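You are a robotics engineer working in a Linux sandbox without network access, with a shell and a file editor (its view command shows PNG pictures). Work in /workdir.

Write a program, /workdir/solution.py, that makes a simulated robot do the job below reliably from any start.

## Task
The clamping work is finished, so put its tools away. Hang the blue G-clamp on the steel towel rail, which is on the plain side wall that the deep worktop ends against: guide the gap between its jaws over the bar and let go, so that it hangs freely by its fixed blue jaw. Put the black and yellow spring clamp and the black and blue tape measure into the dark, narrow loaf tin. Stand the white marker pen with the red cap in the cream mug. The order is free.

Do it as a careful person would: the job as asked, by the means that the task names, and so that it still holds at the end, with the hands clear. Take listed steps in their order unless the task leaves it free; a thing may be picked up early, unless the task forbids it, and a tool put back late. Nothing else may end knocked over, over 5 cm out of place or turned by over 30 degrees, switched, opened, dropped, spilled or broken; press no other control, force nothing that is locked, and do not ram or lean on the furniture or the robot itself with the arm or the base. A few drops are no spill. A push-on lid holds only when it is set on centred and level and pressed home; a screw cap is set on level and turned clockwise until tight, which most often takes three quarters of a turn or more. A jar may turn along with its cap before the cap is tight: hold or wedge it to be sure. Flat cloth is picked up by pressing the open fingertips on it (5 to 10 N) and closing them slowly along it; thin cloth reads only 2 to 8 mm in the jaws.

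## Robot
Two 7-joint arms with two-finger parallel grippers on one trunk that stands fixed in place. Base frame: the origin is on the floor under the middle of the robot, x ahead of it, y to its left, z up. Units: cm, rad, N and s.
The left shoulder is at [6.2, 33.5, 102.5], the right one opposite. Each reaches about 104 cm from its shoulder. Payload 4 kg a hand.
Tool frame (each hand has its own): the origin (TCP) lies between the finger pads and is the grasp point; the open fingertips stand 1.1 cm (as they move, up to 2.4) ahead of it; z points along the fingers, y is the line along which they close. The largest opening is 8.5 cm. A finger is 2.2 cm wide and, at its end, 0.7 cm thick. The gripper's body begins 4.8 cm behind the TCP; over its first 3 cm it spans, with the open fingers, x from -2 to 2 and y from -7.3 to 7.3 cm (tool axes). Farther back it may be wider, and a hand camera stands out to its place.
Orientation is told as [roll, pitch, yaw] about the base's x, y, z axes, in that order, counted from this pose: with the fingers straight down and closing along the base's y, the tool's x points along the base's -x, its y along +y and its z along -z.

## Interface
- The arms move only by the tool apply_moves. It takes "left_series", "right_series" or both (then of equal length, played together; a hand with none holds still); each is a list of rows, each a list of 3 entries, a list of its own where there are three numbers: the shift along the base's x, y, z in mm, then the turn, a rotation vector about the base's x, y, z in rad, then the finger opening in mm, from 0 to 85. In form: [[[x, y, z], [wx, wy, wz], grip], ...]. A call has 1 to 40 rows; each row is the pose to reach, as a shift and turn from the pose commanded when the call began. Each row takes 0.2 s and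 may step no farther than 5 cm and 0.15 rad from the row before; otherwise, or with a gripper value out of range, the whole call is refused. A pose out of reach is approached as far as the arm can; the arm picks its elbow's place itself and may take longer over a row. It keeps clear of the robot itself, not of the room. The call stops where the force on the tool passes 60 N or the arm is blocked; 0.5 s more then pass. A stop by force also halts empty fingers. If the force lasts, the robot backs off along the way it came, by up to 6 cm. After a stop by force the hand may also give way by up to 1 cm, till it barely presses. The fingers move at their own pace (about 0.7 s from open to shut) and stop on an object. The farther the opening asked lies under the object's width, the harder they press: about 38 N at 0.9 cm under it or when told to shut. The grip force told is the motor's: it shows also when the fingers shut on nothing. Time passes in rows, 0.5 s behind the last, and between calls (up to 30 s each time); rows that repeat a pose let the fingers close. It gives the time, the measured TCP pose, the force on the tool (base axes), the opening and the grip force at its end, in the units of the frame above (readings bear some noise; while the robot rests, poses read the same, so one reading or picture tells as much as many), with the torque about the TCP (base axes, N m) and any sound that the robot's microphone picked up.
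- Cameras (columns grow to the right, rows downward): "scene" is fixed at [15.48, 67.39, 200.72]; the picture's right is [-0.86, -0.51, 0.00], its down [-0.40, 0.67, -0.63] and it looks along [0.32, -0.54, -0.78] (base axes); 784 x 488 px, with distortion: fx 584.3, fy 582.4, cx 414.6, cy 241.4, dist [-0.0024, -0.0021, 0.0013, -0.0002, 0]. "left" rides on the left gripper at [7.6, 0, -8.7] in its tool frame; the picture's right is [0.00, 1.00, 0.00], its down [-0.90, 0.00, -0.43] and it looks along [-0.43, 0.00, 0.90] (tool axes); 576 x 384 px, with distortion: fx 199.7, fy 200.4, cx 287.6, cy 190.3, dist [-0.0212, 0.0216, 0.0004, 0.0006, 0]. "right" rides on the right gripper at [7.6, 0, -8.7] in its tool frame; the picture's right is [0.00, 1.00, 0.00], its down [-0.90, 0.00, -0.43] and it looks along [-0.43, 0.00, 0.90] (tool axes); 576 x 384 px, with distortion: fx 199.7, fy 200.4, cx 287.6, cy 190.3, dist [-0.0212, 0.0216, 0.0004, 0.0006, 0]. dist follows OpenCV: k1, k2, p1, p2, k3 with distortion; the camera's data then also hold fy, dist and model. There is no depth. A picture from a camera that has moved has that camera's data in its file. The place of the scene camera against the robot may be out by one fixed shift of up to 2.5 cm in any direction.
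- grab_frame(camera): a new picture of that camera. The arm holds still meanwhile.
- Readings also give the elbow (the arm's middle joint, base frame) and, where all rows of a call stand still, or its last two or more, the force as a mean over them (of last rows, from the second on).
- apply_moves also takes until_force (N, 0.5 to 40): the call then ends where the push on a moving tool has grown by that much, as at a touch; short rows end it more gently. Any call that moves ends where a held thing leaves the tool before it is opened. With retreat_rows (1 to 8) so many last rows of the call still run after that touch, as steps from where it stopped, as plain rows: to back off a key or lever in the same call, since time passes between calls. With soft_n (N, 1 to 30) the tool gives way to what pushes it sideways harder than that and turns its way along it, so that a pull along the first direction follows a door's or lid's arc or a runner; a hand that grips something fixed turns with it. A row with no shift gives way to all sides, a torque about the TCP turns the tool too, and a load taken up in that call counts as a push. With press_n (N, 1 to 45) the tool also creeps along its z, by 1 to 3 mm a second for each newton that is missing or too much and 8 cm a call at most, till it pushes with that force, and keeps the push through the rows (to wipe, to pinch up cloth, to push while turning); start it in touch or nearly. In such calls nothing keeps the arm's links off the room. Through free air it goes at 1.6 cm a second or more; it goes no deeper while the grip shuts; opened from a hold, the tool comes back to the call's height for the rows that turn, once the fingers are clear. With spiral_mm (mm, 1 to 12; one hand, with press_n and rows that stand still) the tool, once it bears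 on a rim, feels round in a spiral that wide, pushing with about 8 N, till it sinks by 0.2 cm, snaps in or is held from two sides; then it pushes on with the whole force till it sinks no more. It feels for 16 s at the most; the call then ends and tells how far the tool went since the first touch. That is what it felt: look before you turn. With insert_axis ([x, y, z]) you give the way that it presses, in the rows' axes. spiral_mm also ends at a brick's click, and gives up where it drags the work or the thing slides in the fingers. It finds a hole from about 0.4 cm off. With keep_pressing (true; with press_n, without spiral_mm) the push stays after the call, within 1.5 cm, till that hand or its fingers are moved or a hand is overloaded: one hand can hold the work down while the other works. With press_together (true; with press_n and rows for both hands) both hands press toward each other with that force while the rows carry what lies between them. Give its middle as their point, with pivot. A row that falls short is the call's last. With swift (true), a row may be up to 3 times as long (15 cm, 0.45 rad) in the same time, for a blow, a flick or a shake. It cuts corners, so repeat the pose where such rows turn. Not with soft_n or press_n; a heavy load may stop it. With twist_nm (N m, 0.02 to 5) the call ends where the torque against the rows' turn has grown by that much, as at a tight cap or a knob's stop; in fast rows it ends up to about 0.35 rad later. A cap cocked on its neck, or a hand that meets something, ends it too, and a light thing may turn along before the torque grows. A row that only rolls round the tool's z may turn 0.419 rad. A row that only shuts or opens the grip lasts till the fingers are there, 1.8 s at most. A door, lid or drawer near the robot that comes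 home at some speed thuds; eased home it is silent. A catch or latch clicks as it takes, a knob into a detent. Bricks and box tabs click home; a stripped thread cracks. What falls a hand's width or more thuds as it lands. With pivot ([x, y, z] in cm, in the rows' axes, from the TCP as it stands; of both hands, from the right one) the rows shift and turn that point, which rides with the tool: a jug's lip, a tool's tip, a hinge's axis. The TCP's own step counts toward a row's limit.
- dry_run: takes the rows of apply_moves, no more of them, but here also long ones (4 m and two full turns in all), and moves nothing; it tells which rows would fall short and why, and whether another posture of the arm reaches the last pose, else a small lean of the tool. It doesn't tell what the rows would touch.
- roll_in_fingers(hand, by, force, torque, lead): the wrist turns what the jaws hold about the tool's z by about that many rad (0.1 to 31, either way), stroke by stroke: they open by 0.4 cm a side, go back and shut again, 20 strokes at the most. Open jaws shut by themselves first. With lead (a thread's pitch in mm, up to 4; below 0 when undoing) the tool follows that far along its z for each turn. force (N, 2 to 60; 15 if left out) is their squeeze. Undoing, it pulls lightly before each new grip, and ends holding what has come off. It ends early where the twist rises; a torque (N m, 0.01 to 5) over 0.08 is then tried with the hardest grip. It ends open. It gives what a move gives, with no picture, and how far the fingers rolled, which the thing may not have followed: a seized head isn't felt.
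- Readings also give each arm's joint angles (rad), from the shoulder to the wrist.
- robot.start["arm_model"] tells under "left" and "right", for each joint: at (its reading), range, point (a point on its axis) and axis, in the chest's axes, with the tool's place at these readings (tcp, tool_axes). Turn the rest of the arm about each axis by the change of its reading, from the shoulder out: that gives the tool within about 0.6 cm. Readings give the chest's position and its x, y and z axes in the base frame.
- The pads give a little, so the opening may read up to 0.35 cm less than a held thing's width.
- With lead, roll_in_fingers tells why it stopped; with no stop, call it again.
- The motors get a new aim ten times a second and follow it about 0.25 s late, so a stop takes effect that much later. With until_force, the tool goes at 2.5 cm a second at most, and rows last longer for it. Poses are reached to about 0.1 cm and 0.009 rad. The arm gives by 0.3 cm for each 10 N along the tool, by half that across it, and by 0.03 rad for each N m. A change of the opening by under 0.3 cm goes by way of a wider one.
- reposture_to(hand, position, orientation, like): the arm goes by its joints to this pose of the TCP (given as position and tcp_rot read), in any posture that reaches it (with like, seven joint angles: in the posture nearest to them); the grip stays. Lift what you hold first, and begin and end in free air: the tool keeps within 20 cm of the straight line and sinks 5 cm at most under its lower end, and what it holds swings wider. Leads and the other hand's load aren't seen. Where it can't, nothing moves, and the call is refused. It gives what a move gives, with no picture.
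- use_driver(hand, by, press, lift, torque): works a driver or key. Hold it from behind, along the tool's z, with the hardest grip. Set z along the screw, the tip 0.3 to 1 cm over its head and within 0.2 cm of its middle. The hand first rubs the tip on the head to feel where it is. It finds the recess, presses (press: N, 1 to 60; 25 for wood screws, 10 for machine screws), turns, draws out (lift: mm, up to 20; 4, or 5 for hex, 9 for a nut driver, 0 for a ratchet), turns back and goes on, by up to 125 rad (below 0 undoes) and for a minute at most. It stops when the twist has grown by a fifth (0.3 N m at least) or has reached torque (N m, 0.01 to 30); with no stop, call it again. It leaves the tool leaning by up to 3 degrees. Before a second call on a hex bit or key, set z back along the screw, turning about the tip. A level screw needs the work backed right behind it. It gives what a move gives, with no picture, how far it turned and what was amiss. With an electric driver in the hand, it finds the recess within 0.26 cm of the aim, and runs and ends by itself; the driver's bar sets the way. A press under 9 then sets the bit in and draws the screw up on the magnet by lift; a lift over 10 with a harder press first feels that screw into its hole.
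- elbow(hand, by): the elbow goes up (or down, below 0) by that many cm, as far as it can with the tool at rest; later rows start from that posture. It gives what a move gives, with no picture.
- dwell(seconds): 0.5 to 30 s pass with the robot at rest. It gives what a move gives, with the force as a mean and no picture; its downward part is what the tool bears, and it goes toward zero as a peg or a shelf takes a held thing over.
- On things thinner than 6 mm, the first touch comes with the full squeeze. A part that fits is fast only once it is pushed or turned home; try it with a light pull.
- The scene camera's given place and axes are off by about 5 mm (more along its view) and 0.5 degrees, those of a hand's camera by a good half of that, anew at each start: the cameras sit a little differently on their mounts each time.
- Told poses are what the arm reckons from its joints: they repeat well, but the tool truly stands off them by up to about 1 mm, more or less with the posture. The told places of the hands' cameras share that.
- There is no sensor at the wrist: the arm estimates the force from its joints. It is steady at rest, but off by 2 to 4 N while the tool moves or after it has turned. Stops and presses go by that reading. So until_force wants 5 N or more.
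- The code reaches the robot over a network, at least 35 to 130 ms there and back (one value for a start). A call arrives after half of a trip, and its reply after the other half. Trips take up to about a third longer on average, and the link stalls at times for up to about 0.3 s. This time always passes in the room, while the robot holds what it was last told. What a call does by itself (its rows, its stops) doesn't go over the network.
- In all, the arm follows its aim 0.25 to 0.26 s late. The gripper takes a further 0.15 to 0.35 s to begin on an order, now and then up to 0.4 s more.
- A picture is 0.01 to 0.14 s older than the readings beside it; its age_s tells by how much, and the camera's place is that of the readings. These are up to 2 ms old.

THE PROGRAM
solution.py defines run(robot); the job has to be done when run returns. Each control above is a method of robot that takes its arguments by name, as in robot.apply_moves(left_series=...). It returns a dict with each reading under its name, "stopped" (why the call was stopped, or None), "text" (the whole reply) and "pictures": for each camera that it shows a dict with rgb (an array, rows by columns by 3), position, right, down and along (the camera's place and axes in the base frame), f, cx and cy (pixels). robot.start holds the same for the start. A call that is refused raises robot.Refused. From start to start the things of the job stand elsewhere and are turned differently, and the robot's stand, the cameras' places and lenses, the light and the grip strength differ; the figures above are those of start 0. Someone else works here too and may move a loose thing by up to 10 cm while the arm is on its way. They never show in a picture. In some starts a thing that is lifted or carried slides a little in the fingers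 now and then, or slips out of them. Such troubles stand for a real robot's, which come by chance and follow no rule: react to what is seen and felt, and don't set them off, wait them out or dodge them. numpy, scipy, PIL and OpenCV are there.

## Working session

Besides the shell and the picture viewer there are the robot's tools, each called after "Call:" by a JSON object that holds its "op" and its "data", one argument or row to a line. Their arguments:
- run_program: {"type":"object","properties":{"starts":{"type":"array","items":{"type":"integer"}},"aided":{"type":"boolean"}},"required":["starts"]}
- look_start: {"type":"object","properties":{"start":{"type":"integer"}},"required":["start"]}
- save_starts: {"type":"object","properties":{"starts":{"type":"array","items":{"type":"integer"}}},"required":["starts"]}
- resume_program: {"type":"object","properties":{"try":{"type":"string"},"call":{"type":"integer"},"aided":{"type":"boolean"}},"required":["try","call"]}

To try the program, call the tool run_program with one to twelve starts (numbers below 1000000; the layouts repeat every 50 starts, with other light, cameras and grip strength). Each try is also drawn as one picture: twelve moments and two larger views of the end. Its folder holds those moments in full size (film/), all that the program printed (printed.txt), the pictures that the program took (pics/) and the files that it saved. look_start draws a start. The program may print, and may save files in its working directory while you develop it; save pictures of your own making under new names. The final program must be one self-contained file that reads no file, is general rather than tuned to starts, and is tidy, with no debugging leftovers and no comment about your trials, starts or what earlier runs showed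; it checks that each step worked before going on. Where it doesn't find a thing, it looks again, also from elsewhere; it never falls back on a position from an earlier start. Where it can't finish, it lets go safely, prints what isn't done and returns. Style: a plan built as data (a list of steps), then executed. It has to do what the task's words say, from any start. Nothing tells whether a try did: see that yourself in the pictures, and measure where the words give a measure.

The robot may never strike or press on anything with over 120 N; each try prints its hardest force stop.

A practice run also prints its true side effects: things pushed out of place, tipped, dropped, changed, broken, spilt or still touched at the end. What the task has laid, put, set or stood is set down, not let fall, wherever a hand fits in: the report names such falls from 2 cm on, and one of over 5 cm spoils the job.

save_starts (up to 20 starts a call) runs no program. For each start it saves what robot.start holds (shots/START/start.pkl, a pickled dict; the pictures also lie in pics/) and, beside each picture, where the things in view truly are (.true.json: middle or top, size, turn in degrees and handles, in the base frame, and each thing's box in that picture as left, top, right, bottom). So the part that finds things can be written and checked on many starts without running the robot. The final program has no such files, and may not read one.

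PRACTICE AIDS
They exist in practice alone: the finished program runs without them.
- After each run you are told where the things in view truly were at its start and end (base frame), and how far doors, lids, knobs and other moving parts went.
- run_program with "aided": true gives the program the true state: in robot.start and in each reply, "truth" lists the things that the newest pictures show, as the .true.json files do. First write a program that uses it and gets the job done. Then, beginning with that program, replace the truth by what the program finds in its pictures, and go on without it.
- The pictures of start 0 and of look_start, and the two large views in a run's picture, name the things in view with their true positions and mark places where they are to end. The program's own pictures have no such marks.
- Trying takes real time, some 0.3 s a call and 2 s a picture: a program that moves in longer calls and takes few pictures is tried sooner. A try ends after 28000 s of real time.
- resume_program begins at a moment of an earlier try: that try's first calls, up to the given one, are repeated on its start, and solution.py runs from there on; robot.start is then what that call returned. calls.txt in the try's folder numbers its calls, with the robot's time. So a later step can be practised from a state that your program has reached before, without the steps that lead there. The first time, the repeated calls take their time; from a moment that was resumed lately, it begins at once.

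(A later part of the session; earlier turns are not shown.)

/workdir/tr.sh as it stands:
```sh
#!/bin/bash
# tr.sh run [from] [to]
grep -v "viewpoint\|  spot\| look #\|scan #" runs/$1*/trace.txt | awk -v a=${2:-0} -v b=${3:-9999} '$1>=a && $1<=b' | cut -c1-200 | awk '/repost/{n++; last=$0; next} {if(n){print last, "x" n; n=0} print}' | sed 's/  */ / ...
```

```bash
cd /workdir; ./tr.sh 012_start0 0 215; echo; grep REFUSED runs/012*/trace.txt | cut -c1-330
```

```text
 0.0 1 ===== survey the room
 0.0 12 rail #0s True (36.7 -52.6 113.4 y1) [0.68]
 19.9 12 repost r (30.9 -32.9 130.6 y91) w8.50/0 F [-1. -2. -2.] x3
 19.9 13 rail #1s True (36.5 -57.5 110.0 y0) [0.84]
 19.9 13 ===== True
 19.9 13 ===== locate the towel rail
 25.7 14 repost l (40.6 -19.2 128.6 y-92) w8.50/0 F [-1. -1. -1.] x2
 25.7 15 rail #2l True (35.9 -56.7 110.6 y0) [0.82 0.78]
 58.9 67 repost l (44.4 -34.1 106.4 y-54) w8.50/0 F [-1. 0. -0.] x1
 58.9 68 rail #3l True (35.7 -56.7 110.5 y-1) [0.77 0.8 0.76]
 62.7 69 repost r (32.1 -53.5 132.4 y70) w8.50/0 F [-2. -4. -4.] x1
 62.7 69 rail #4r True (34.9 -57.2 110.2 y-1) [0.8 0.79 0.7 ]
 62.7 69 ===== True
 62.7 69 ===== locate the things on the worktop
 88.3 75 repost l (71.5 49.9 111.7 y21) w8.50/0 F [-2. -4. -2.] x9
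 88.3 77 ===== True
 88.3 77 ===== hang the G-clamp on the towel rail
 88.3 85 PICK G-clamp right c5.5 lean24 w7.7 at[-0.4 1. -0.5] z[-0.41 -0. -0.91] y[-0. 1. 0.]
 113.2 85 repost r (81.1 -8.6 103.8 y11) w8.50/0 F [-1. -3. -3.] x5
 117.9 86 mv r (79.2 -8.4 96.4 y12) w8.50/0 F [ 0. -1. 1.] 
 117.9 86 confirm #10r G-clamp True
 121.5 86 mv r (81.2 -7.8 91.8 y12) w8.50/0 F [-0. 1. 0.] 
 123.4 86 mv r (81.2 -7.8 91.8 y12) w7.59/37 F [-1. -0. -1.] 
 125.2 86 mv r (81.2 -7.9 94.8 y12) w7.59/37 F [-1. -0. -6.] 
 127.2 86 mv r (81.3 -7.8 103.8 y12) w7.59/37 F [ 1. 0. -7.] 
 127.2 87 fit_load #11r d1.13 at[-0.5 1. -0.2] z[-0.34 -0.01 -0.94] y[-0. 1. -0.01]
 127.2 88 PLACE towel rail right c3.8 lean66 w7.6 (50.0 -57.0 103.2 y-91)
 136.3 88 repost r (50.5 -45.1 105.7 y117) w7.59/37 F [-2. 5. -4.] x3
 136.3 89 fit_load #12l #13r d0.00 at[-0.5 1. -0.2] z[-0.34 -0.01 -0.94] y[-0. 1. -0.01]
 136.3 90 rail #14r False (34.9 -57.2 110.2 y-1) [0.8 0.79 0.71 0.03]
 136.3 90 PLACE towel rail right c3.1 lean66 w7.6 (50.0 -57.0 103.2 y-91)
 140.1 90 mv r (50.3 -48.6 105.5 y118) w7.59/37 F [ 0. -2. -4.] 
 143.5 90 mv r (50.2 -55.5 105.0 y118) w7.59/37 F [-0. -0. -4.] 
 146.4 90 mv r (50.2 -55.5 103.4 y117) w7.59/37 F [ 0. 0. -5.] stopped in row 11 (right hand): the force on the tool changed by as much as was asked; the 
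 147.8 90 mv r (50.3 -55.5 103.4 y117) w8.50/0 F [-1. -1. -2.] 
 150.8 90 mv r (47.9 -41.2 107.7 y117) w8.50/0 F [-1. -0. 0.] 
 154.5 90 repost r (57.0 -42.1 111.3 y4) w8.50/0 F [-0. -1. -2.] x1
 154.5 90 at_home #15r G-clamp False (50.1 -57.1 103.3 y-96) (17.6 -56.7 102.6 y-134) m0.00 v0.46 o-0.28
 161.5 91 repost r (41.8 -43.3 112.6 y172) w8.50/0 F [0. 0. 1.] x2
 161.5 91 at_home #16r G-clamp False (50.1 -57.1 103.3 y-96) (16.3 -57.2 103.2 y38) m0.00 v0.00 o0.00
 161.5 91 !!!!! hang the G-clamp on the towel rail: the pictures do not show the G-clamp at the towel rail
 169.3 92 repost r (46.4 -41.1 113.6 y-7) w8.50/0 F [-1. -1. -3.] x2
 169.3 92 at_home #17r G-clamp False None (20.7 -57.4 103.3 y-141) m0.00 v1.00 o-0.50
 178.6 93 repost r (26.9 -41.4 117.0 y166) w8.50/0 F [1. 0. 1.] x3
 178.6 93 at_home #18r G-clamp False None (52.9 -58.5 103.0 y-38) m0.00 v1.00 o-0.50

runs/012_start0/trace.txt: 573.5 252 REFUSED right from [0.915, -0.487, 0.171, 2.405, 1.004, 1.656, -2.717] to [1.08, 0.06, 0.0, 2.38, 0.67, 1.72, -2.61] other [0.689, 1.038, -0.318, 0.696, -1.157, 0.916, 0.209]
runs/012_start1/trace.txt:  99.9  35 REFUSED left from [-0.585, 0.49, -0.89, 1.306, -1.138, 1.251, 0.075] to [-0.66, 0.72, -0.82, 1.67, -1.34, 1.29, 0.68] other [0.014, -0.248, 0.012, 1.248, 0.0, 1.85, 1.597]
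runs/012_start1/trace.txt:  99.9  36 REFUSED left from [-0.585, 0.49, -0.89, 1.306, -1.138, 1.251, 0.075] to [-0.19, 0.53, -0.51, 1.9, -1.89, 1.24, 1.0] other [0.014, -0.248, 0.012, 1.248, 0.0, 1.85, 1.597]
runs/012_start11/trace.txt:  99.8  34 REFUSED right from [0.059, -0.166, 0.126, 1.861, -0.773, -0.012, -0.119] to [-0.33, -0.38, -0.23, 2.03, -1.62, 0.46, -0.14] other [0.031, -0.25, 0.016, 1.25, 0.009, 1.85, 1.585]
runs/012_start11/trace.txt:  99.8  36 REFUSED right from [0.059, -0.166, 0.126, 1.861, -0.773, -0.012, -0.119] to [0.05, -0.34, 0.19, 2.02, -1.61, 0.27, 0.32] other [0.031, -0.25, 0.016, 1.25, 0.009, 1.85, 1.585]
runs/012_start16/trace.txt: 151.3  51 REFUSED right from [0.592, 0.714, 0.595, 1.873, 0.469, 1.789, 2.126] to [0.35, 0.76, 0.38, 2.21, 0.24, 1.74, 2.3] other [0.002, -0.25, 0.0, 1.25, 0.002, 1.848, 1.599]
runs/012_start17/trace.txt:  85.3  34 REFUSED right from [0.707, 0.632, 0.771, 0.326, 0.674, 0.152, 0.171] to [0.33, 0.53, 0.19, 0.95, 0.86, -0.33, -0.7] other [0.014, -0.248, 0.003, 1.25, 0.009, 1.852, 1.592]
runs/012_start17/trace.txt:  85.3  35 REFUSED right from [0.707, 0.632, 0.771, 0.326, 0.674, 0.152, 0.171] to [0.45, 0.5, 0.49, 1.01, 0.4, -0.47, -0.46] other [0.014, -0.248, 0.003, 1.25, 0.009, 1.852, 1.592]
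runs/012_start17/trace.txt:  89.5  37 REFUSED right from [0.733, 0.661, 0.805, 0.401, 0.679, 0.117, 0.122] to [0.33, 0.62, 0.33, 0.93, 0.53, -0.58, -0.7] other [0.014, -0.248, 0.003, 1.25, 0.009, 1.852, 1.592]
runs/012_start17/trace.txt:  97.9  39 REFUSED right from [0.314, 0.6, 0.38, 1.098, 0.503, -0.689, -0.801] to [-0.06, 0.57, -0.14, 1.47, 0.41, -1.27, -1.54] other [0.014, -0.248, 0.003, 1.25, 0.009, 1.852, 1.592]
runs/012_start23/trace.txt: 193.1  54 REFUSED right from [1.154, -0.449, 0.237, 2.065, 0.634, 0.536, -2.295] to [1.46, -0.39, 0.82, 1.82, 1.61, -0.39, -2.24] other [0.028, -0.25, 0.014, 1.248, 0.009, 1.852, 1.59]
```

```bash
cd /workdir; ./tr.sh 012_start5 0 200
```

```text
 0.0 1 ===== survey the room
 0.0 11 rail #0s True (71.3 -48.1 114.0 y48) [0.76]
 20.9 11 repost r (30.9 -32.9 130.6 y91) w8.50/0 F [-1. -1. -0.] x4
 20.9 12 rail #1s True (70.8 -44.6 115.5 y49) [0.75]
 20.9 12 ===== True
 20.9 12 ===== locate the towel rail
 25.2 12 repost r (49.6 -32.8 137.8 y71) w8.50/0 F [-2. -1. 1.] x1
 25.2 13 rail #2r True (71.7 -49.7 112.1 y44) [0.64 0.62]
 29.9 14 repost r (65.5 -29.9 118.0 y133) w8.50/0 F [ 2. -2. 1.] x1
 29.9 16 rail #3r True (72.7 -51.9 110.0 y43) [0.36 0.67 0.75]
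 41.7 22 repost r (61.9 -53.4 130.3 y30) w8.50/0 F [-4. -2. 1.] x1
 41.7 22 rail #4r True (73.4 -51.2 109.3 y43) [0.74 0.77 0.62]
 41.7 22 ===== True
 41.7 22 ===== locate the things on the worktop
 63.9 28 repost l (33.1 55.3 111.6 y-3) w8.50/0 F [ 3. 0. -4.] x7
 63.9 29 ===== True
 63.9 29 ===== hang the G-clamp on the towel rail
 63.9 36 PICK G-clamp left c8.0 lean24 w7.7 at[ 0.6 1. -0.5] z[ 0.41 0. -0.91] y[ 0. -1. 0.]
 83.2 36 repost l (80.2 9.4 103.8 y-23) w8.50/0 F [ 4. 2. -2.] x5
 87.7 37 mv l (78.1 10.1 96.4 y-24) w8.50/0 F [-1. -2. 1.] 
 87.7 38 confirm #10l G-clamp True
 91.4 38 mv l (80.0 9.2 91.8 y-23) w8.50/0 F [ 0. 1. -0.] 
 93.5 38 mv l (80.0 9.2 91.9 y-23) w7.59/22 F [-0. 2. 0.] 
 95.6 38 mv l (79.9 9.1 94.8 y-24) w7.59/23 F [ 0. 2. -5.] 
 97.6 38 mv l (79.9 9.2 103.9 y-24) w7.59/23 F [-1. 0. -5.] 
 97.6 38 fit_load #11l d1.26 at[0.4 1. 0.1] z[ 0.46 0.04 -0.89] y[ 0. -1. -0.05]
 97.6 38 PLACE towel rail None 
 97.6 38 HANDOVER at[-3.6 -0.2 0.5] z[ 0. -0.59 0.81] y[1. 0. 0.]
 102.2 38 repost l (65.0 -4.9 113.1 y29) w2.48/2 F [-1. 0. 2.] stopped (left hand): the held thing left the tool; the commanded pose is now the measured x1
 102.2 38 !!!!! hang the G-clamp on the towel rail: the left hand ended 1.3 cm and 0.09 rad off its aim
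 102.2 39 fit_load #12l d14.10 at[-0. 1. 0.] z[0.88 0.08 0.46] y[ 0.09 -1. 0.01]
 102.2 39 PLACE towel rail None 
 102.2 39 HANDOVER at[ 2.4 3.7 -0.6] z[ 0. 0. -1.] y[-0. 1. 0.]
 106.2 39 !!!!! hang the G-clamp on the towel rail: the G-clamp left the fingers
 112.0 43 mv l (54.7 -2.9 117.9 y-10) w8.50/0 F [1. 2. 2.] 
 158.5 65 repost l (13.4 18.4 118.9 y-63) w8.50/0 F [-0. 0. -0.] x11
 158.5 67 !!!!! hang the G-clamp on the towel rail: the G-clamp was not found
```

```bash
cd /workdir; python ov.py 012_start0 11 12 13 14 15 16; cp view/o.png view/o1.png; python ov.py 012_start5 9 10 11 12 13 14; sed -n 25,60p runs/012_start5/calls.txt | cut -c1-260
```

```text
25 77.9 s reposture_to
26 79.8 s reposture_to
27 81.5 s reposture_to
28 83.2 s reposture_to
29 83.3 s grab_frame
30 87.7 s apply_moves
31 87.8 s grab_frame
32 91.4 s apply_moves
33 93.5 s apply_moves
34 95.6 s apply_moves
35 97.6 s apply_moves
36 97.7 s grab_frame
37 102.2 s reposture_to
38 102.3 s grab_frame
39 106.2 s reposture_to
40 106.2 s grab_frame
41 112.0 s apply_moves
42 114.5 s reposture_to
43 114.6 s grab_frame
44 119.8 s reposture_to
45 119.8 s grab_frame
46 126.2 s reposture_to
47 126.2 s grab_frame
48 133.3 s reposture_to
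49 136.3 s reposture_to
50 136.3 s grab_frame
51 138.5 s reposture_to
52 138.6 s grab_frame
53 143.1 s reposture_to
54 145.2 s reposture_to
55 145.3 s grab_frame
56 150.1 s reposture_to
57 151.7 s reposture_to
58 151.7 s grab_frame
59 158.5 s reposture_to
60 158.6 s grab_frame
```

View /workdir/view/o1.png

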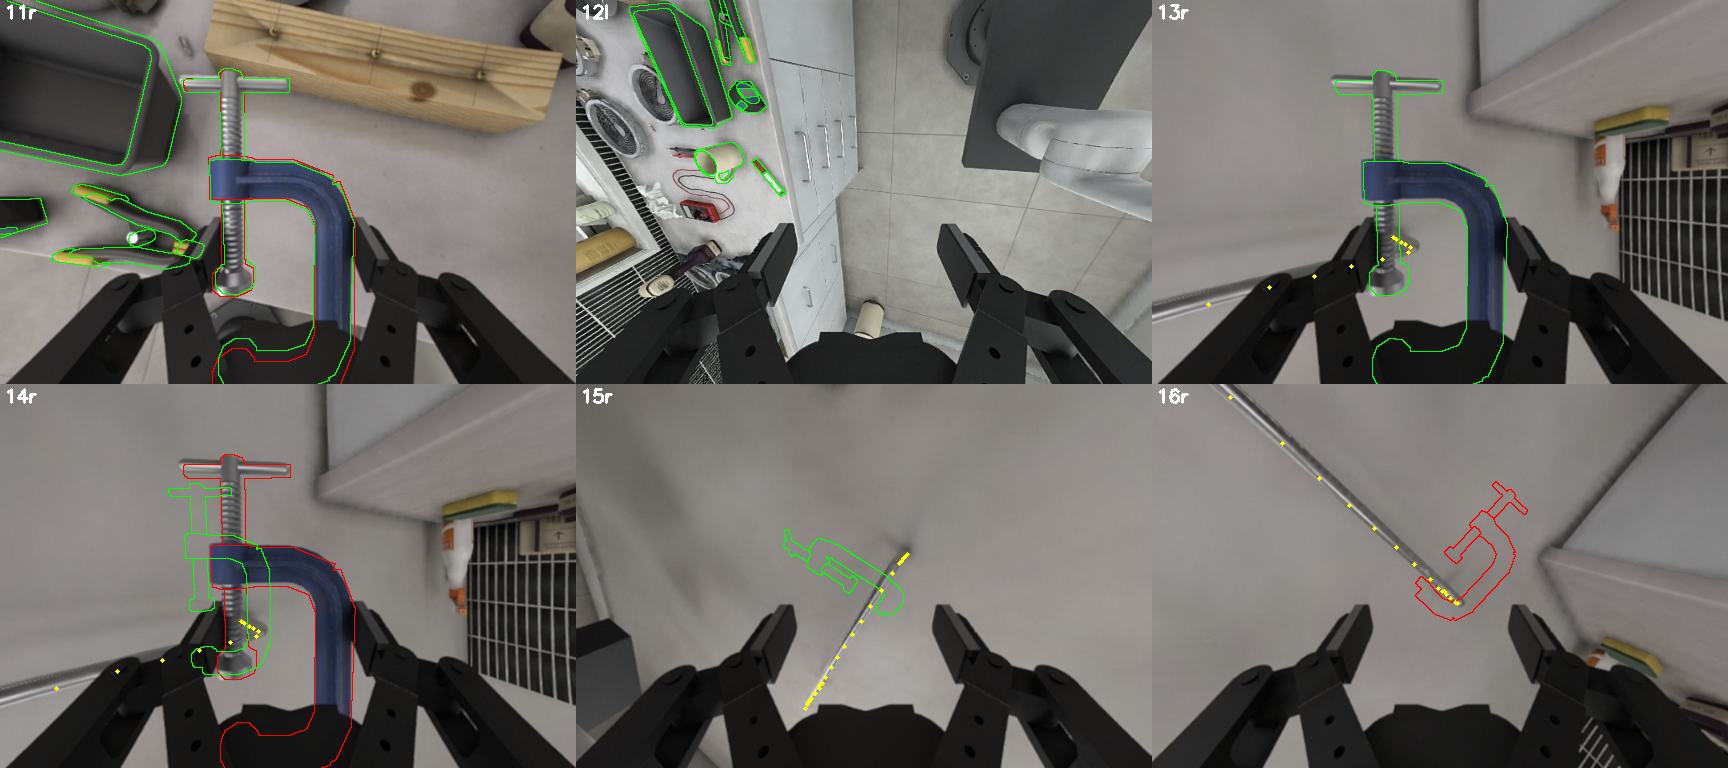

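View /workdir/view/o.png

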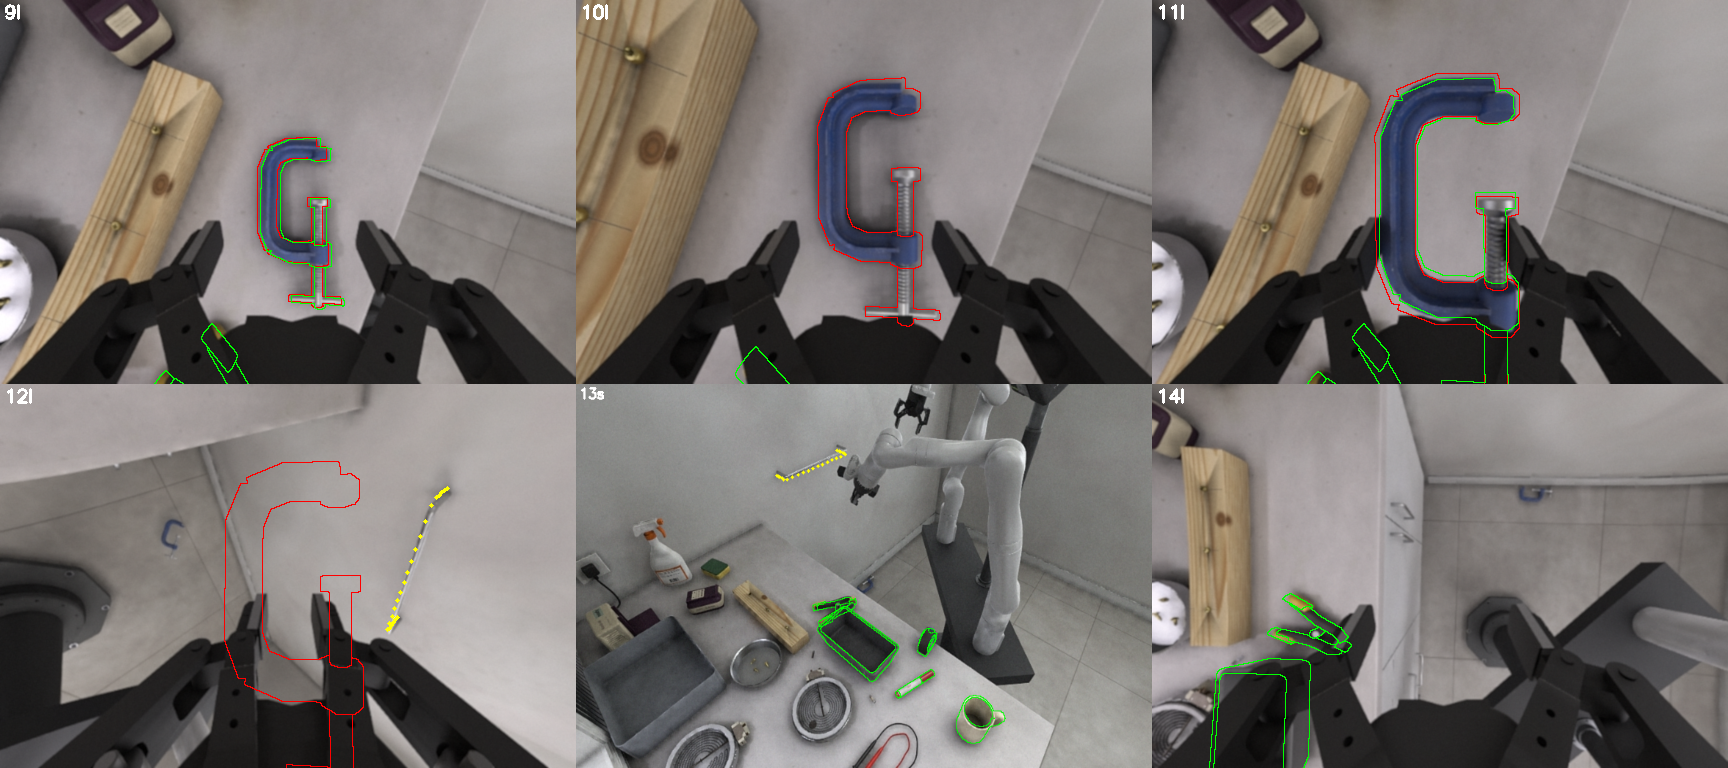

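```bash
cd /workdir; cat exp2.py | head -50; grep -n "" runs/012_start0/calls.txt | sed -n 36,58p; grep -h "PICK\|fit_load" runs/012*/trace.txt | awk '/PICK/{print; n=1; next} n{print; n=0}' | cut -c1-150; ls runs/012_start0 runs/012_start0/pics | head -30
```

```text
def _g_tool(pose, x, y, height, width, yaw=0.0, roll=0.0, pitch=0.0):
    p = carry(pose, np.array([[x, y, 0.0]]))[0]; p[2] = WORKTOP + height
    return shift(p) @ turn(Z, yaw_of(pose) + yaw) @ turn(X, roll) @ turn(Y, pitch) @ FINGERS_DOWN @ shift(0, 0, -fingertip(width))
def _refind(job, hand):
    pic = job.rig.look(hand); s = job.eyes.spot(G_CLAMP, pic); job.scene.move(G_CLAMP, s.pose); return s.pose
def experiment(job):
    rig, hand = job.rig, "left"
    job.eyes.scan(rig.look("scene"), WITHIN_REACH)
    job.park("right")
    job.eyes.scan(rig.look("scene"), WITHIN_REACH)
    job.locate(G_CLAMP)
    job.park("right")
    pose = job.scene.poses[G_CLAMP]
    yaw = np.pi
    keys = np.array([_g_tool(pose, 2, 3.75, 12, 2.2, yaw), _g_tool(pose, 2, 3.75, 0.3, 2.2, yaw)])
    c, q = job.planner._postures(hand, keys[None], job.scene.room())
    job.go(Stroke(hand, keys, rig.arms[hand].follow(q[0], keys[0], 8)[0], 2.2))
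    pose = _refind(job, hand)
    for op in (2.2, 4.2, 8.5):
        rig.set_grip(hand, op)
        T = _g_tool(pose, 0.5, 10.5, 0, op, yaw)
        rig.slide(hand, [shift(5 * Z) @ T, shift(0.6 * Z) @ T], 1.5); rig.dwell(0.5); f0 = rig.force(hand)[2]
        out = []
        for h in (0.3, 0.15, 0, -0.15, -0.3):
            rig.slide(hand, [shift(h * Z) @ T], 0.2); rig.dwell(0.5)
            out.append("%.2f:%.1f" % (rig.tool(hand)[2, 3] - T[2, 3], rig.force(hand)[2] - f0))
        print("opening", op, *out)
        rig.slide(hand, [shift(5 * Z) @ T], 1.5)
    W = (0.4, 0.98, 7.75, 0); S = (1.5, 3.75, 2.2, 0); A = (-3.6, 0.3, 2.2, np.pi / 2)
    for (x, y, w, dy), h, under, roll, pitch in [(W, .1, 8, 0, 0), (W, .1, .5, 0, 0), (W, .1, .3, 0, 0), (W, .1, .5, 0, .5), (S, .55, 2.2, .28, 0), (S, .55, .65, .28, 0), (S, .55, 2.2, -.28, 0), (S, .55, .65, -.28, 0),
                                                 (A, .1, 2.2, 0, 0), (A, .1, .75, 0, 0), (A, .1, .6, 0, 0), (S, .1, .5, 0, 0)]:
        rig.slide(hand, [_g_tool(pose, x, y, 10, w, yaw + dy)], 2.0)
        pose = _refind(job, hand)
        rig.set_grip(hand, min(w + 1.6, 8.5))
        T = _g_tool(pose, x, y, h, w, yaw + dy, roll, pitch)
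        rig.slide(hand, [T @ shift(-4 * Z)], 1.5)
        hit = rig.slide(hand, [T], 0.5, 9.0); short = apart(rig.tool(hand), T)[0]
        rig.set_grip(hand, max(w - under, 0)); rig.dwell(0.5)
        w0, f0 = rig.opening(hand), rig.readings[hand + "_gripper_force"]
        rig.loads[hand] = Load(G_CLAMP, inverse(rig.tool(hand)) @ pose); del job.scene.poses[G_CLAMP]
        out = []
        try:
            rig.slide(hand, [shift(4 * Z) @ T], 1.0)
            for t in (0.5, 8):
                rig.dwell(t); job.eyes.fit_load(hand, [rig.look(hand)]); H = rig.held(hand)
                out.append("w%.2f roll%.0f pitch%.0f" % (rig.opening(hand), np.degrees(np.arcsin(H[2, 1])), np.degrees(np.arcsin(H[2, 0]))))
        except Setback as e:
            out.append(str(e))
        print("w %.1f x %.1f roll %.2f pitch %.1f hit %d %.1f: w %.2f F %.0f ->" % (w, x, roll, pitch, hit, short, w0, f0), *out, sep=" | ")
36:36 125.2 s apply_moves
37:37 127.2 s apply_moves
38:38 127.3 s grab_frame
39:39 131.8 s reposture_to
40:40 134.0 s reposture_to
41:41 136.3 s reposture_to
42:42 136.4 s grab_frame
43:43 136.5 s grab_frame
44:44 137.8 s grab_frame
45:45 140.1 s apply_moves
46:46 143.5 s apply_moves
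47:47 146.4 s apply_moves
48:48 147.8 s apply_moves
49:49 150.8 s apply_moves
50:50 154.5 s reposture_to
51:51 154.7 s grab_frame
52:52 158.6 s reposture_to
53:53 161.5 s reposture_to
54:54 161.6 s grab_frame
55:55 165.8 s reposture_to
56:56 169.3 s reposture_to
57:57 169.4 s grab_frame
58:58 172.9 s reposture_to
  88.3  85 PICK G-clamp right c5.5 lean24 w7.7 at[-0.4  1.  -0.5] z[-0.41 -0.   -0.91] y[-0.  1.  0.]
 127.2  87    fit_load #11r d1.13 at[-0.5  1.  -0.2] z[-0.34 -0.01 -0.94] y[-0.    1.   -0.01]
  54.7  30 PICK G-clamp left c15.9 lean30 w2.3 at[-3.6 -0.2  0.4] z[-0.    0.59 -0.81] y[1. 0. 0.]
  87.7  33    fit_load #10l d1.36 at[-3.6 -0.2  0.8] z[ 0.05  0.63 -0.78] y[1.   0.   0.06]
  50.5  31 PICK G-clamp right c6.2 lean35 w2.3 at[-3.6  0.3  0.4] z[ 0.   -0.41 -0.91] y[-1. -0.  0.]
  84.1  33    fit_load #10r d0.58 at[-3.6  0.2  0.3] z[-0.02 -0.37 -0.93] y[-1.    0.03  0.01]
  63.3  43 PICK G-clamp left c6.1 lean24 w7.7 at[-0.4  1.  -0.5] z[-0.41 -0.   -0.91] y[-0.  1.  0.]
  99.1  45    fit_load #10l d0.55 at[-0.3  1.  -0.5] z[-0.36  0.01 -0.93] y[0.   1.   0.01]
  47.5  31 PICK G-clamp right c5.7 lean44 w2.3 at[-3.6  0.5  0.5] z[ 0.   -0.59 -0.81] y[-1. -0.  0.]
  78.6  33    fit_load #10r d0.51 at[-3.6  0.2  0.6] z[-0.02 -0.55 -0.84] y[-1.    0.02  0.01]
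  58.4  32 PICK G-clamp left c8.0 lean36 w7.7 at[-0.4  1.  -0.3] z[-0.59 -0.   -0.81] y[-0.  1.  0.]
  91.8  34    fit_load #10l d1.25 at[-0.4  1.   0. ] z[-0.53  0.09 -0.84] y[0.02 1.   0.09]
 124.1  44 PICK G-clamp right c4.8 lean12 w7.7 at[ 0.2  1.  -0.7] z[-0.21 -0.   -0.98] y[ 0. -1. -0.]
 161.1  46    fit_load #19r d1.00 at[ 0.3  1.1 -0.5] z[-0.18  0.14 -0.97] y[ 0.02 -0.99 -0.15]
  75.8  51 PICK G-clamp left c7.3 lean12 w7.7 at[ 0.2  1.  -0.7] z[-0.21 -0.   -0.98] y[-0.  1.  0.]
 112.7  53    fit_load #10l d0.83 at[ 0.2  1.1 -0.5] z[-0.26  0.11 -0.96] y[0.01 0.99 0.12]
  60.8  31 PICK G-clamp right c5.8 lean44 w2.3 at[-3.6  0.5  0.5] z[ 0.   -0.59 -0.81] y[-1. -0.  0.]
 101.0  34    fit_load #11r d1.95 at[-3.6  0.3  0.7] z[-0.12 -0.54 -0.83] y[-0.99  0.12  0.06]
  63.9  36 PICK G-clamp left c8.0 lean24 w7.7 at[ 0.6  1.  -0.5] z[ 0.41  0.   -0.91] y[ 0. -1.  0.]
  97.6  38    fit_load #11l d1.26 at[0.4 1.  0.1] z[ 0.46  0.04 -0.89] y[ 0.   -1.   -0.05]
runs/012_start0:
calls.txt
film
film.png
pics
printed.txt
recs.pkl
solution.py
start.pkl
trace.txt

runs/012_start0/pics:
000_left.json
000_left.png
000_right.json
000_right.png
000_scene.json
000_scene.png
001_scene.json
001_scene.png
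007_scene.json
007_scene.png
011_left.json
011_left.png
014_left.json
014_left.png
016_right.json
016_right.png
021_left.json
021_left.png
```

```bash
cd /workdir; ./tr.sh 012_start23 0 210 | head -90; ./tr.sh 012_start16 100 230
```

```text
 0.0 1 ===== survey the room
 0.0 13 rail #0s True (18.1 -67.4 110.4 y4) [0.67]
 21.2 13 repost r (30.9 -32.9 130.6 y91) w8.50/0 F [0. 3. 2.] x3
 21.2 14 rail #1s True (105.5 -31.1 100.5 y93) [0.4]
 21.2 14 ===== True
 21.2 14 ===== locate the towel rail
 26.6 14 repost r (71.6 -33.0 119.2 y71) w8.50/0 F [-0. 4. 3.] x2
 26.6 15 rail #2r True (74.0 -30.9 112.9 y93) [0.3 0.32]
 36.7 16 repost r (54.9 -22.6 118.9 y-179) w8.50/0 F [ 0. 1. -0.] x3
 36.7 18 rail #3r False (74.0 -30.9 112.9 y93) [0.29 0.3 0.11]
 45.1 19 repost r (64.5 -39.1 129.6 y3) w8.50/0 F [0. 3. 2.] x2
 45.1 20 rail #4r True (96.6 -25.5 98.0 y90) [0.09 0.34 0.28]
 53.5 21 repost r (79.4 -32.9 111.3 y156) w8.50/0 F [ 1. -0. 0.] x2
 53.5 21 rail #5r False (96.6 -25.5 98.0 y90) [ 0.32 0.29 -0.07]
 61.5 22 repost l (86.2 -10.1 114.2 y-110) w8.50/0 F [-4. -1. -2.] x3
 61.5 22 rail #6l False (96.6 -25.5 98.0 y90) [0.33 0.28 0.19]
 61.5 22 !!!!! locate the towel rail: the hands' cameras did not bear out the place of the rail
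 66.4 23 repost l (35.2 -12.2 122.7 y-125) w8.50/0 F [-3. -2. -1.] x2
 66.4 23 rail #7l True (16.8 -94.4 100.2 y-2) [0.51]
 74.2 24 repost r (18.8 -70.8 129.1 y119) w8.50/0 F [-2. 3. 0.] x3
 74.2 25 rail #8r False (16.8 -94.4 100.2 y-2) [0.51 0.02]
 77.4 26 repost r (24.6 -73.7 121.1 y129) w8.44/0 F [-4. 11. 1.] stopped (right hand): the force on the tool passed its limit at 60 N (the readings are fro x1
 77.4 26 !!!!! locate the towel rail: the right hand ended 20.2 cm and 0.34 rad off its aim
 80.0 26 repost r (18.3 -69.9 125.8 y102) w8.50/0 F [-1. 2. -1.] x1
 80.0 27 rail #9r False (16.8 -94.4 100.2 y-2) [0.5 0.04]
 83.3 28 repost r (25.6 -73.5 112.3 y119) w8.50/1 F [-1. 8. 5.] stopped (right hand): the force on the tool passed its limit at 60 N (the readings are fro x1
 83.3 28 !!!!! locate the towel rail: the right hand ended 10.0 cm and 0.25 rad off its aim
 86.3 28 repost r (21.6 -69.0 130.0 y112) w8.50/0 F [-2. 2. 0.] x1
 86.3 29 rail #10r False (16.8 -94.4 100.2 y-2) [0.45 0.16]
 89.8 29 repost r (32.2 -73.1 113.7 y134) w8.50/0 F [-5. 11. 1.] stopped (right hand): the force on the tool passed its limit at 78 N (the readings are fro x1
 89.8 29 !!!!! locate the towel rail: the right hand ended 11.4 cm and 0.20 rad off its aim
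 92.4 30 repost r (13.8 -69.7 125.9 y43) w8.50/0 F [-3. 4. 2.] x1
 92.4 31 rail #11r False (16.8 -94.4 100.2 y-2) [0.51 0.02]
 95.8 31 repost r (18.6 -72.9 119.9 y65) w8.32/0 F [-6. 12. 2.] stopped (right hand): the force on the tool passed its limit at 60 N (the readings are fro x1
 95.8 31 !!!!! locate the towel rail: the right hand ended 16.7 cm and 0.57 rad off its aim
 95.8 31 ===== False
 95.8 31 ===== set down what is held
 95.8 31 ===== True
 95.8 31 ===== locate the things on the worktop
 124.1 39 repost l (54.2 17.3 111.7 y-15) w8.50/0 F [-4. 1. -4.] x9
 124.1 41 ===== True
 124.1 41 ===== hang the G-clamp on the towel rail
 124.1 44 PICK G-clamp right c4.8 lean12 w7.7 at[ 0.2 1. -0.7] z[-0.21 -0. -0.98] y[ 0. -1. -0.]
 147.1 44 repost r (63.5 -31.5 103.6 y-147) w8.25/0 F [-1. 2. 1.] x6
 151.5 45 mv r (62.2 -31.9 96.6 y-147) w8.50/0 F [ 1. 0. -2.] 
 151.5 45 confirm #18r G-clamp True
 155.3 45 mv r (63.0 -31.3 91.7 y-147) w8.50/0 F [-0. 0. 2.] 
 157.2 45 mv r (63.1 -31.3 91.7 y-147) w7.60/26 F [-0. 0. 1.] 
 159.1 45 mv r (63.1 -31.3 94.6 y-147) w7.60/26 F [-0. 0. -4.] 
 161.1 45 mv r (63.1 -31.4 103.8 y-147) w7.60/26 F [-2. -0. -6.] 
 161.1 46 fit_load #19r d1.00 at[ 0.3 1.1 -0.5] z[-0.18 0.14 -0.97] y[ 0.02 -0.99 -0.15]
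 161.1 47 PLACE towel rail right c4.6 lean69 w7.6 (17.0 -92.6 93.4 y-92)
 161.1 50 HANDOVER None
 172.3 51 repost r (54.1 -72.8 119.2 y-123) w7.81/26 F [ 1. 9. -2.] stopped (right hand): the force on the tool passed its limit at 72 N (the readings are fro x3
 172.3 51 !!!!! hang the G-clamp on the towel rail: the right hand ended 27.0 cm and 0.53 rad off its aim
 172.3 51 fit_load #20r d10.78 at[-0. 0.8 1.1] z[-0.9 0.03 -0.43] y[-0.01 -1. -0.04]
 172.3 51 PLACE towel rail None 
 172.3 52 HANDOVER at[-3.6 -0. -0.6] z[ 0. -0.21 -0.98] y[-1. -0. 0.]
 185.8 52 repost l (35.8 0.4 125.0 y-173) w8.50/0 F [ 0. -1. -1.] x5
 185.8 53 fit_load #21l #22r d4.07 at[-0.3 0.9 0.3] z[-0.73 0.12 -0.67] y[-0.05 -0.99 -0.13]
 185.8 53 !!!!! hang the G-clamp on the towel rail: the G-clamp has shifted in the fingers
 193.1 53 repost l (30.9 32.9 130.6 y-91) w8.50/0 F [-2. -1. -2.] x2
 193.1 53 fit_load #23r d0.86 at[-0.1 0.9 0.7] z[-0.75 0.09 -0.65] y[-0.01 -0.99 -0.12]
 193.1 54 PLACE towel rail None 
 193.1 54 HANDOVER at[4.8 3.7 0.5] z[0.41 0. 0.91] y[-0. -1. 0.]
 193.1 54 REFUSED right from [1.154, -0.449, 0.237, 2.065, 0.634, 0.536, -2.295] to [1.46, -0.39, 0.82, 1.82, 1.61, -0.39, -2.24] other [0.028, -0.25, 0.014, 1.248, 0.009, 1.852, 1.59]
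 193.1 54 !!!!! hang the G-clamp on the towel rail: the robot refused a move (it found no way there; nothing moved)
 193.1 55 fit_load #24r d0.00 at[-0.1 0.9 0.7] z[-0.75 0.09 -0.65] y[-0.01 -0.99 -0.12]
 193.1 55 PLACE towel rail None 
 193.1 55 HANDOVER at[4.8 3.7 0.5] z[0.41 0. 0.91] y[-0. -1. 0.]
 197.7 55 repost r (35.8 -5.8 116.3 y-64) w3.65/2 F [0. 2. 3.] stopped (right hand): the held thing left the tool; the commanded pose is now the measured x1
 197.7 55 !!!!! hang the G-clamp on the towel rail: the right hand ended 7.3 cm and 0.35 rad off its aim
 197.7 56 fit_load #25r d6.20 at[-0.7 1.1 -0.7] z[-0.93 0.22 -0.28] y[-0.21 -0.98 -0.07]
 197.7 56 PLACE towel rail None 
 197.7 56 HANDOVER None
 197.7 56 !!!!! hang the G-clamp on the towel rail: the right hand has no way to the towel rail in this grasp
 197.7 56 ===== False
 197.7 56 ===== set down what is held
 197.7 56 fit_load #26r d1.51 at[-0.9 1.2 -1.4] z[-0.91 0.32 -0.27] y[-0.31 -0.95 -0.1 ]
 197.7 57 PLACE worktop None 
 197.7 63 HANDOVER None
 197.7 63 !!!!! set down what is held: the right hand has no way to the worktop in this grasp
 197.7 64 fit_load #27r d0.00 at[-0.9 1.2 -1.4] z[-0.91 0.32 -0.27] y[-0.31 -0.95 -0.1 ]
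 197.7 64 PLACE worktop None 
 197.7 64 HANDOVER None
 197.7 64 !!!!! set down what is held: the right hand has no way to the worktop in this grasp
 197.7 65 fit_load #28r d0.00 at[-0.9 1.2 -1.4] z[-0.91 0.32 -0.27] y[-0.31 -0.95 -0.1 ]
 197.7 65 PLACE worktop None 
 197.7 65 HANDOVER None
 197.7 65 !!!!! set down what is held: the right hand has no way to the worktop in this grasp
 111.7 46 repost r (59.9 -13.2 114.3 y9) w8.50/0 F [ 3. -9. 3.] x4
 111.7 47 fit_load #11l #12r d2.01 at[-0.4 1.2 -0.7] z[-0.44 0.19 -0.88] y[-0.02 0.97 0.22]
 114.6 47 mv r (59.9 -13.2 114.3 y9) w4.28/0 F [ 3. -10. 3.] 
 116.0 47 mv r (57.8 -13.1 114.8 y-3) w4.28/0 F [ 0. -1. -1.] 
 119.7 47 mv r (58.6 -5.1 113.5 y-3) w4.28/0 F [-0. 1. 1.] 
 121.8 47 mv r (58.6 -5.1 113.5 y-3) w2.20/33 F [ 1. 0. -1.] 
 123.6 47 mv l (58.8 -3.1 117.3 y52) w8.50/0 F [-2. -1. -0.] 
 125.3 47 mv l (58.7 4.5 119.4 y53) w8.50/0 F [-1. -2. -2.] 
 135.2 47 repost l (31.0 32.9 130.6 y-91) w8.50/0 F [ 2. 2. -2.] x3
 135.2 48 fit_load #13r d0.34 at[-3.6 0.2 0.5] z[-0.02 -0.2 0.98] y[-1. 0.01 -0.02]
 135.2 49 PLACE towel rail right c1.7 lean86 w2.2 (13.3 -52.2 103.1 y-87)
 145.5 50 repost r (22.0 -31.2 98.2 y91) w2.64/33 F [ 3. 9. -11.] stopped (right hand): the arm was blocked; the commanded pose is now the measured one x3
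 145.5 50 !!!!! hang the G-clamp on the towel rail: the right hand ended 10.5 cm and 0.45 rad off its aim
 145.5 50 fit_load #14r d5.83 at[-3.7 0.3 0. ] z[0.26 0.04 0.96] y[-0.94 0.24 0.24]
 145.5 51 PLACE towel rail right c3.4 lean91 w2.6 (9.5 -51.1 103.3 y-122)
 151.3 51 repost r (25.9 -44.0 105.3 y129) w1.16/33 F [ 2. 5. -10.] x2
 151.3 51 REFUSED right from [0.592, 0.714, 0.595, 1.873, 0.469, 1.789, 2.126] to [0.35, 0.76, 0.38, 2.21, 0.24, 1.74, 2.3] other [0.002, -0.25, 0.0, 1.25, 0.002, 1.848, 1.599]
 151.3 51 !!!!! hang the G-clamp on the towel rail: the robot refused a move (it found no way there; nothing moved)
 151.3 52 fit_load #15r d16.46 at[-3.5 0.1 0.2] z[ 0.77 -0.62 0.11] y[-0.02 0.15 0.99]
 151.3 52 PLACE towel rail None 
 151.3 52 HANDOVER at[0.4 1. 1.9] z[0. 0. 1.] y[-0. 1. 0.]
 170.8 53 repost l (48.6 -2.2 129.1 y20) w8.50/0 F [-3. -1. -1.] x7
 170.8 54 fit_load #16l #17r d2.11 at[-2.7 -0. 0.2] z[ 0.69 -0.72 0. ] y[0.02 0.03 1. ]
 173.1 54 mv l (48.0 -2.2 128.8 y16) w8.50/0 F [ 0. -0. -0.] 
 176.9 54 mv l (50.4 -9.8 127.1 y16) w8.50/0 F [-1. 1. -0.] 
 178.9 54 mv l (50.4 -9.7 127.1 y16) w7.60/33 F [-1. 1. 0.] 
 180.3 54 mv r (46.5 -10.7 126.7 y7) w3.12/0 F [-2. 4. -0.] 
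 182.0 54 mv r (40.9 -13.6 131.5 y7) w3.12/0 F [-2. 7. 0.] 
 190.1 55 repost r (30.9 -32.9 130.6 y91) w3.12/0 F [ 0. 7. -2.] x3
 190.1 56 fit_load #18l d0.38 at[0.4 1. 1.7] z[ 0.01 -0.03 1. ] y[0.01 1. 0.03]
 190.1 56 PLACE towel rail left c1.8 lean87 w7.6 (19.3 -51.5 103.2 y-87)
 198.6 56 repost l (18.0 -40.7 106.0 y-74) w7.60/33 F [-0. 3. -0.] x2
 198.6 57 fit_load #19l #20r d0.38 at[0.4 1. 1.6] z[-0.02 -0.04 1. ] y[0.02 1. 0.04]
 198.6 57 rail #21l False (19.1 -51.9 110.2 y2) [0.72 0.79 0.6 0.12]
 198.6 58 PLACE towel rail left c1.2 lean86 w7.6 (19.3 -51.5 103.2 y-87)
 200.9 58 mv l (18.1 -40.5 106.1 y-85) w7.60/33 F [-1. 3. -1.] 
 202.9 58 mv l (18.1 -44.1 105.7 y-84) w7.60/33 F [ 0. -0. -0.] 
 206.2 58 mv l (18.5 -51.0 105.3 y-84) w7.60/33 F [-0. 1. -1.] 
 209.5 58 mv l (18.5 -51.0 103.8 y-88) w7.60/33 F [-0. -1. 0.] stopped in row 14 (left hand): the force on the tool changed by as much as was asked; the 
 211.6 58 mv l (18.5 -51.1 103.7 y-86) w8.50/0 F [ 1. -2. 1.] 
 214.5 58 mv l (21.3 -36.7 106.4 y-85) w8.50/0 F [ 0. -3. 0.] 
 216.4 58 mv r (30.9 -32.9 130.6 y91) w8.50/0 F [-1. 7. -3.] 
 219.2 58 repost l (30.2 -35.3 102.2 y-24) w8.50/0 F [ 1. -4. 2.] x1
 219.2 58 at_home #22l G-clamp True (20.5 -53.4 103.2 y149) (20.5 -53.4 103.2 y149) m0.81 v1.00 o0.48
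 219.2 58 ===== True
 219.2 58 ===== take the hands clear
 227.8 58 repost l (30.9 32.9 130.6 y-91) w8.50/0 F [ 5. -2. 1.] x3
 227.8 58 ===== True
 227.8 58 !!!!! All the tools are put away.
```

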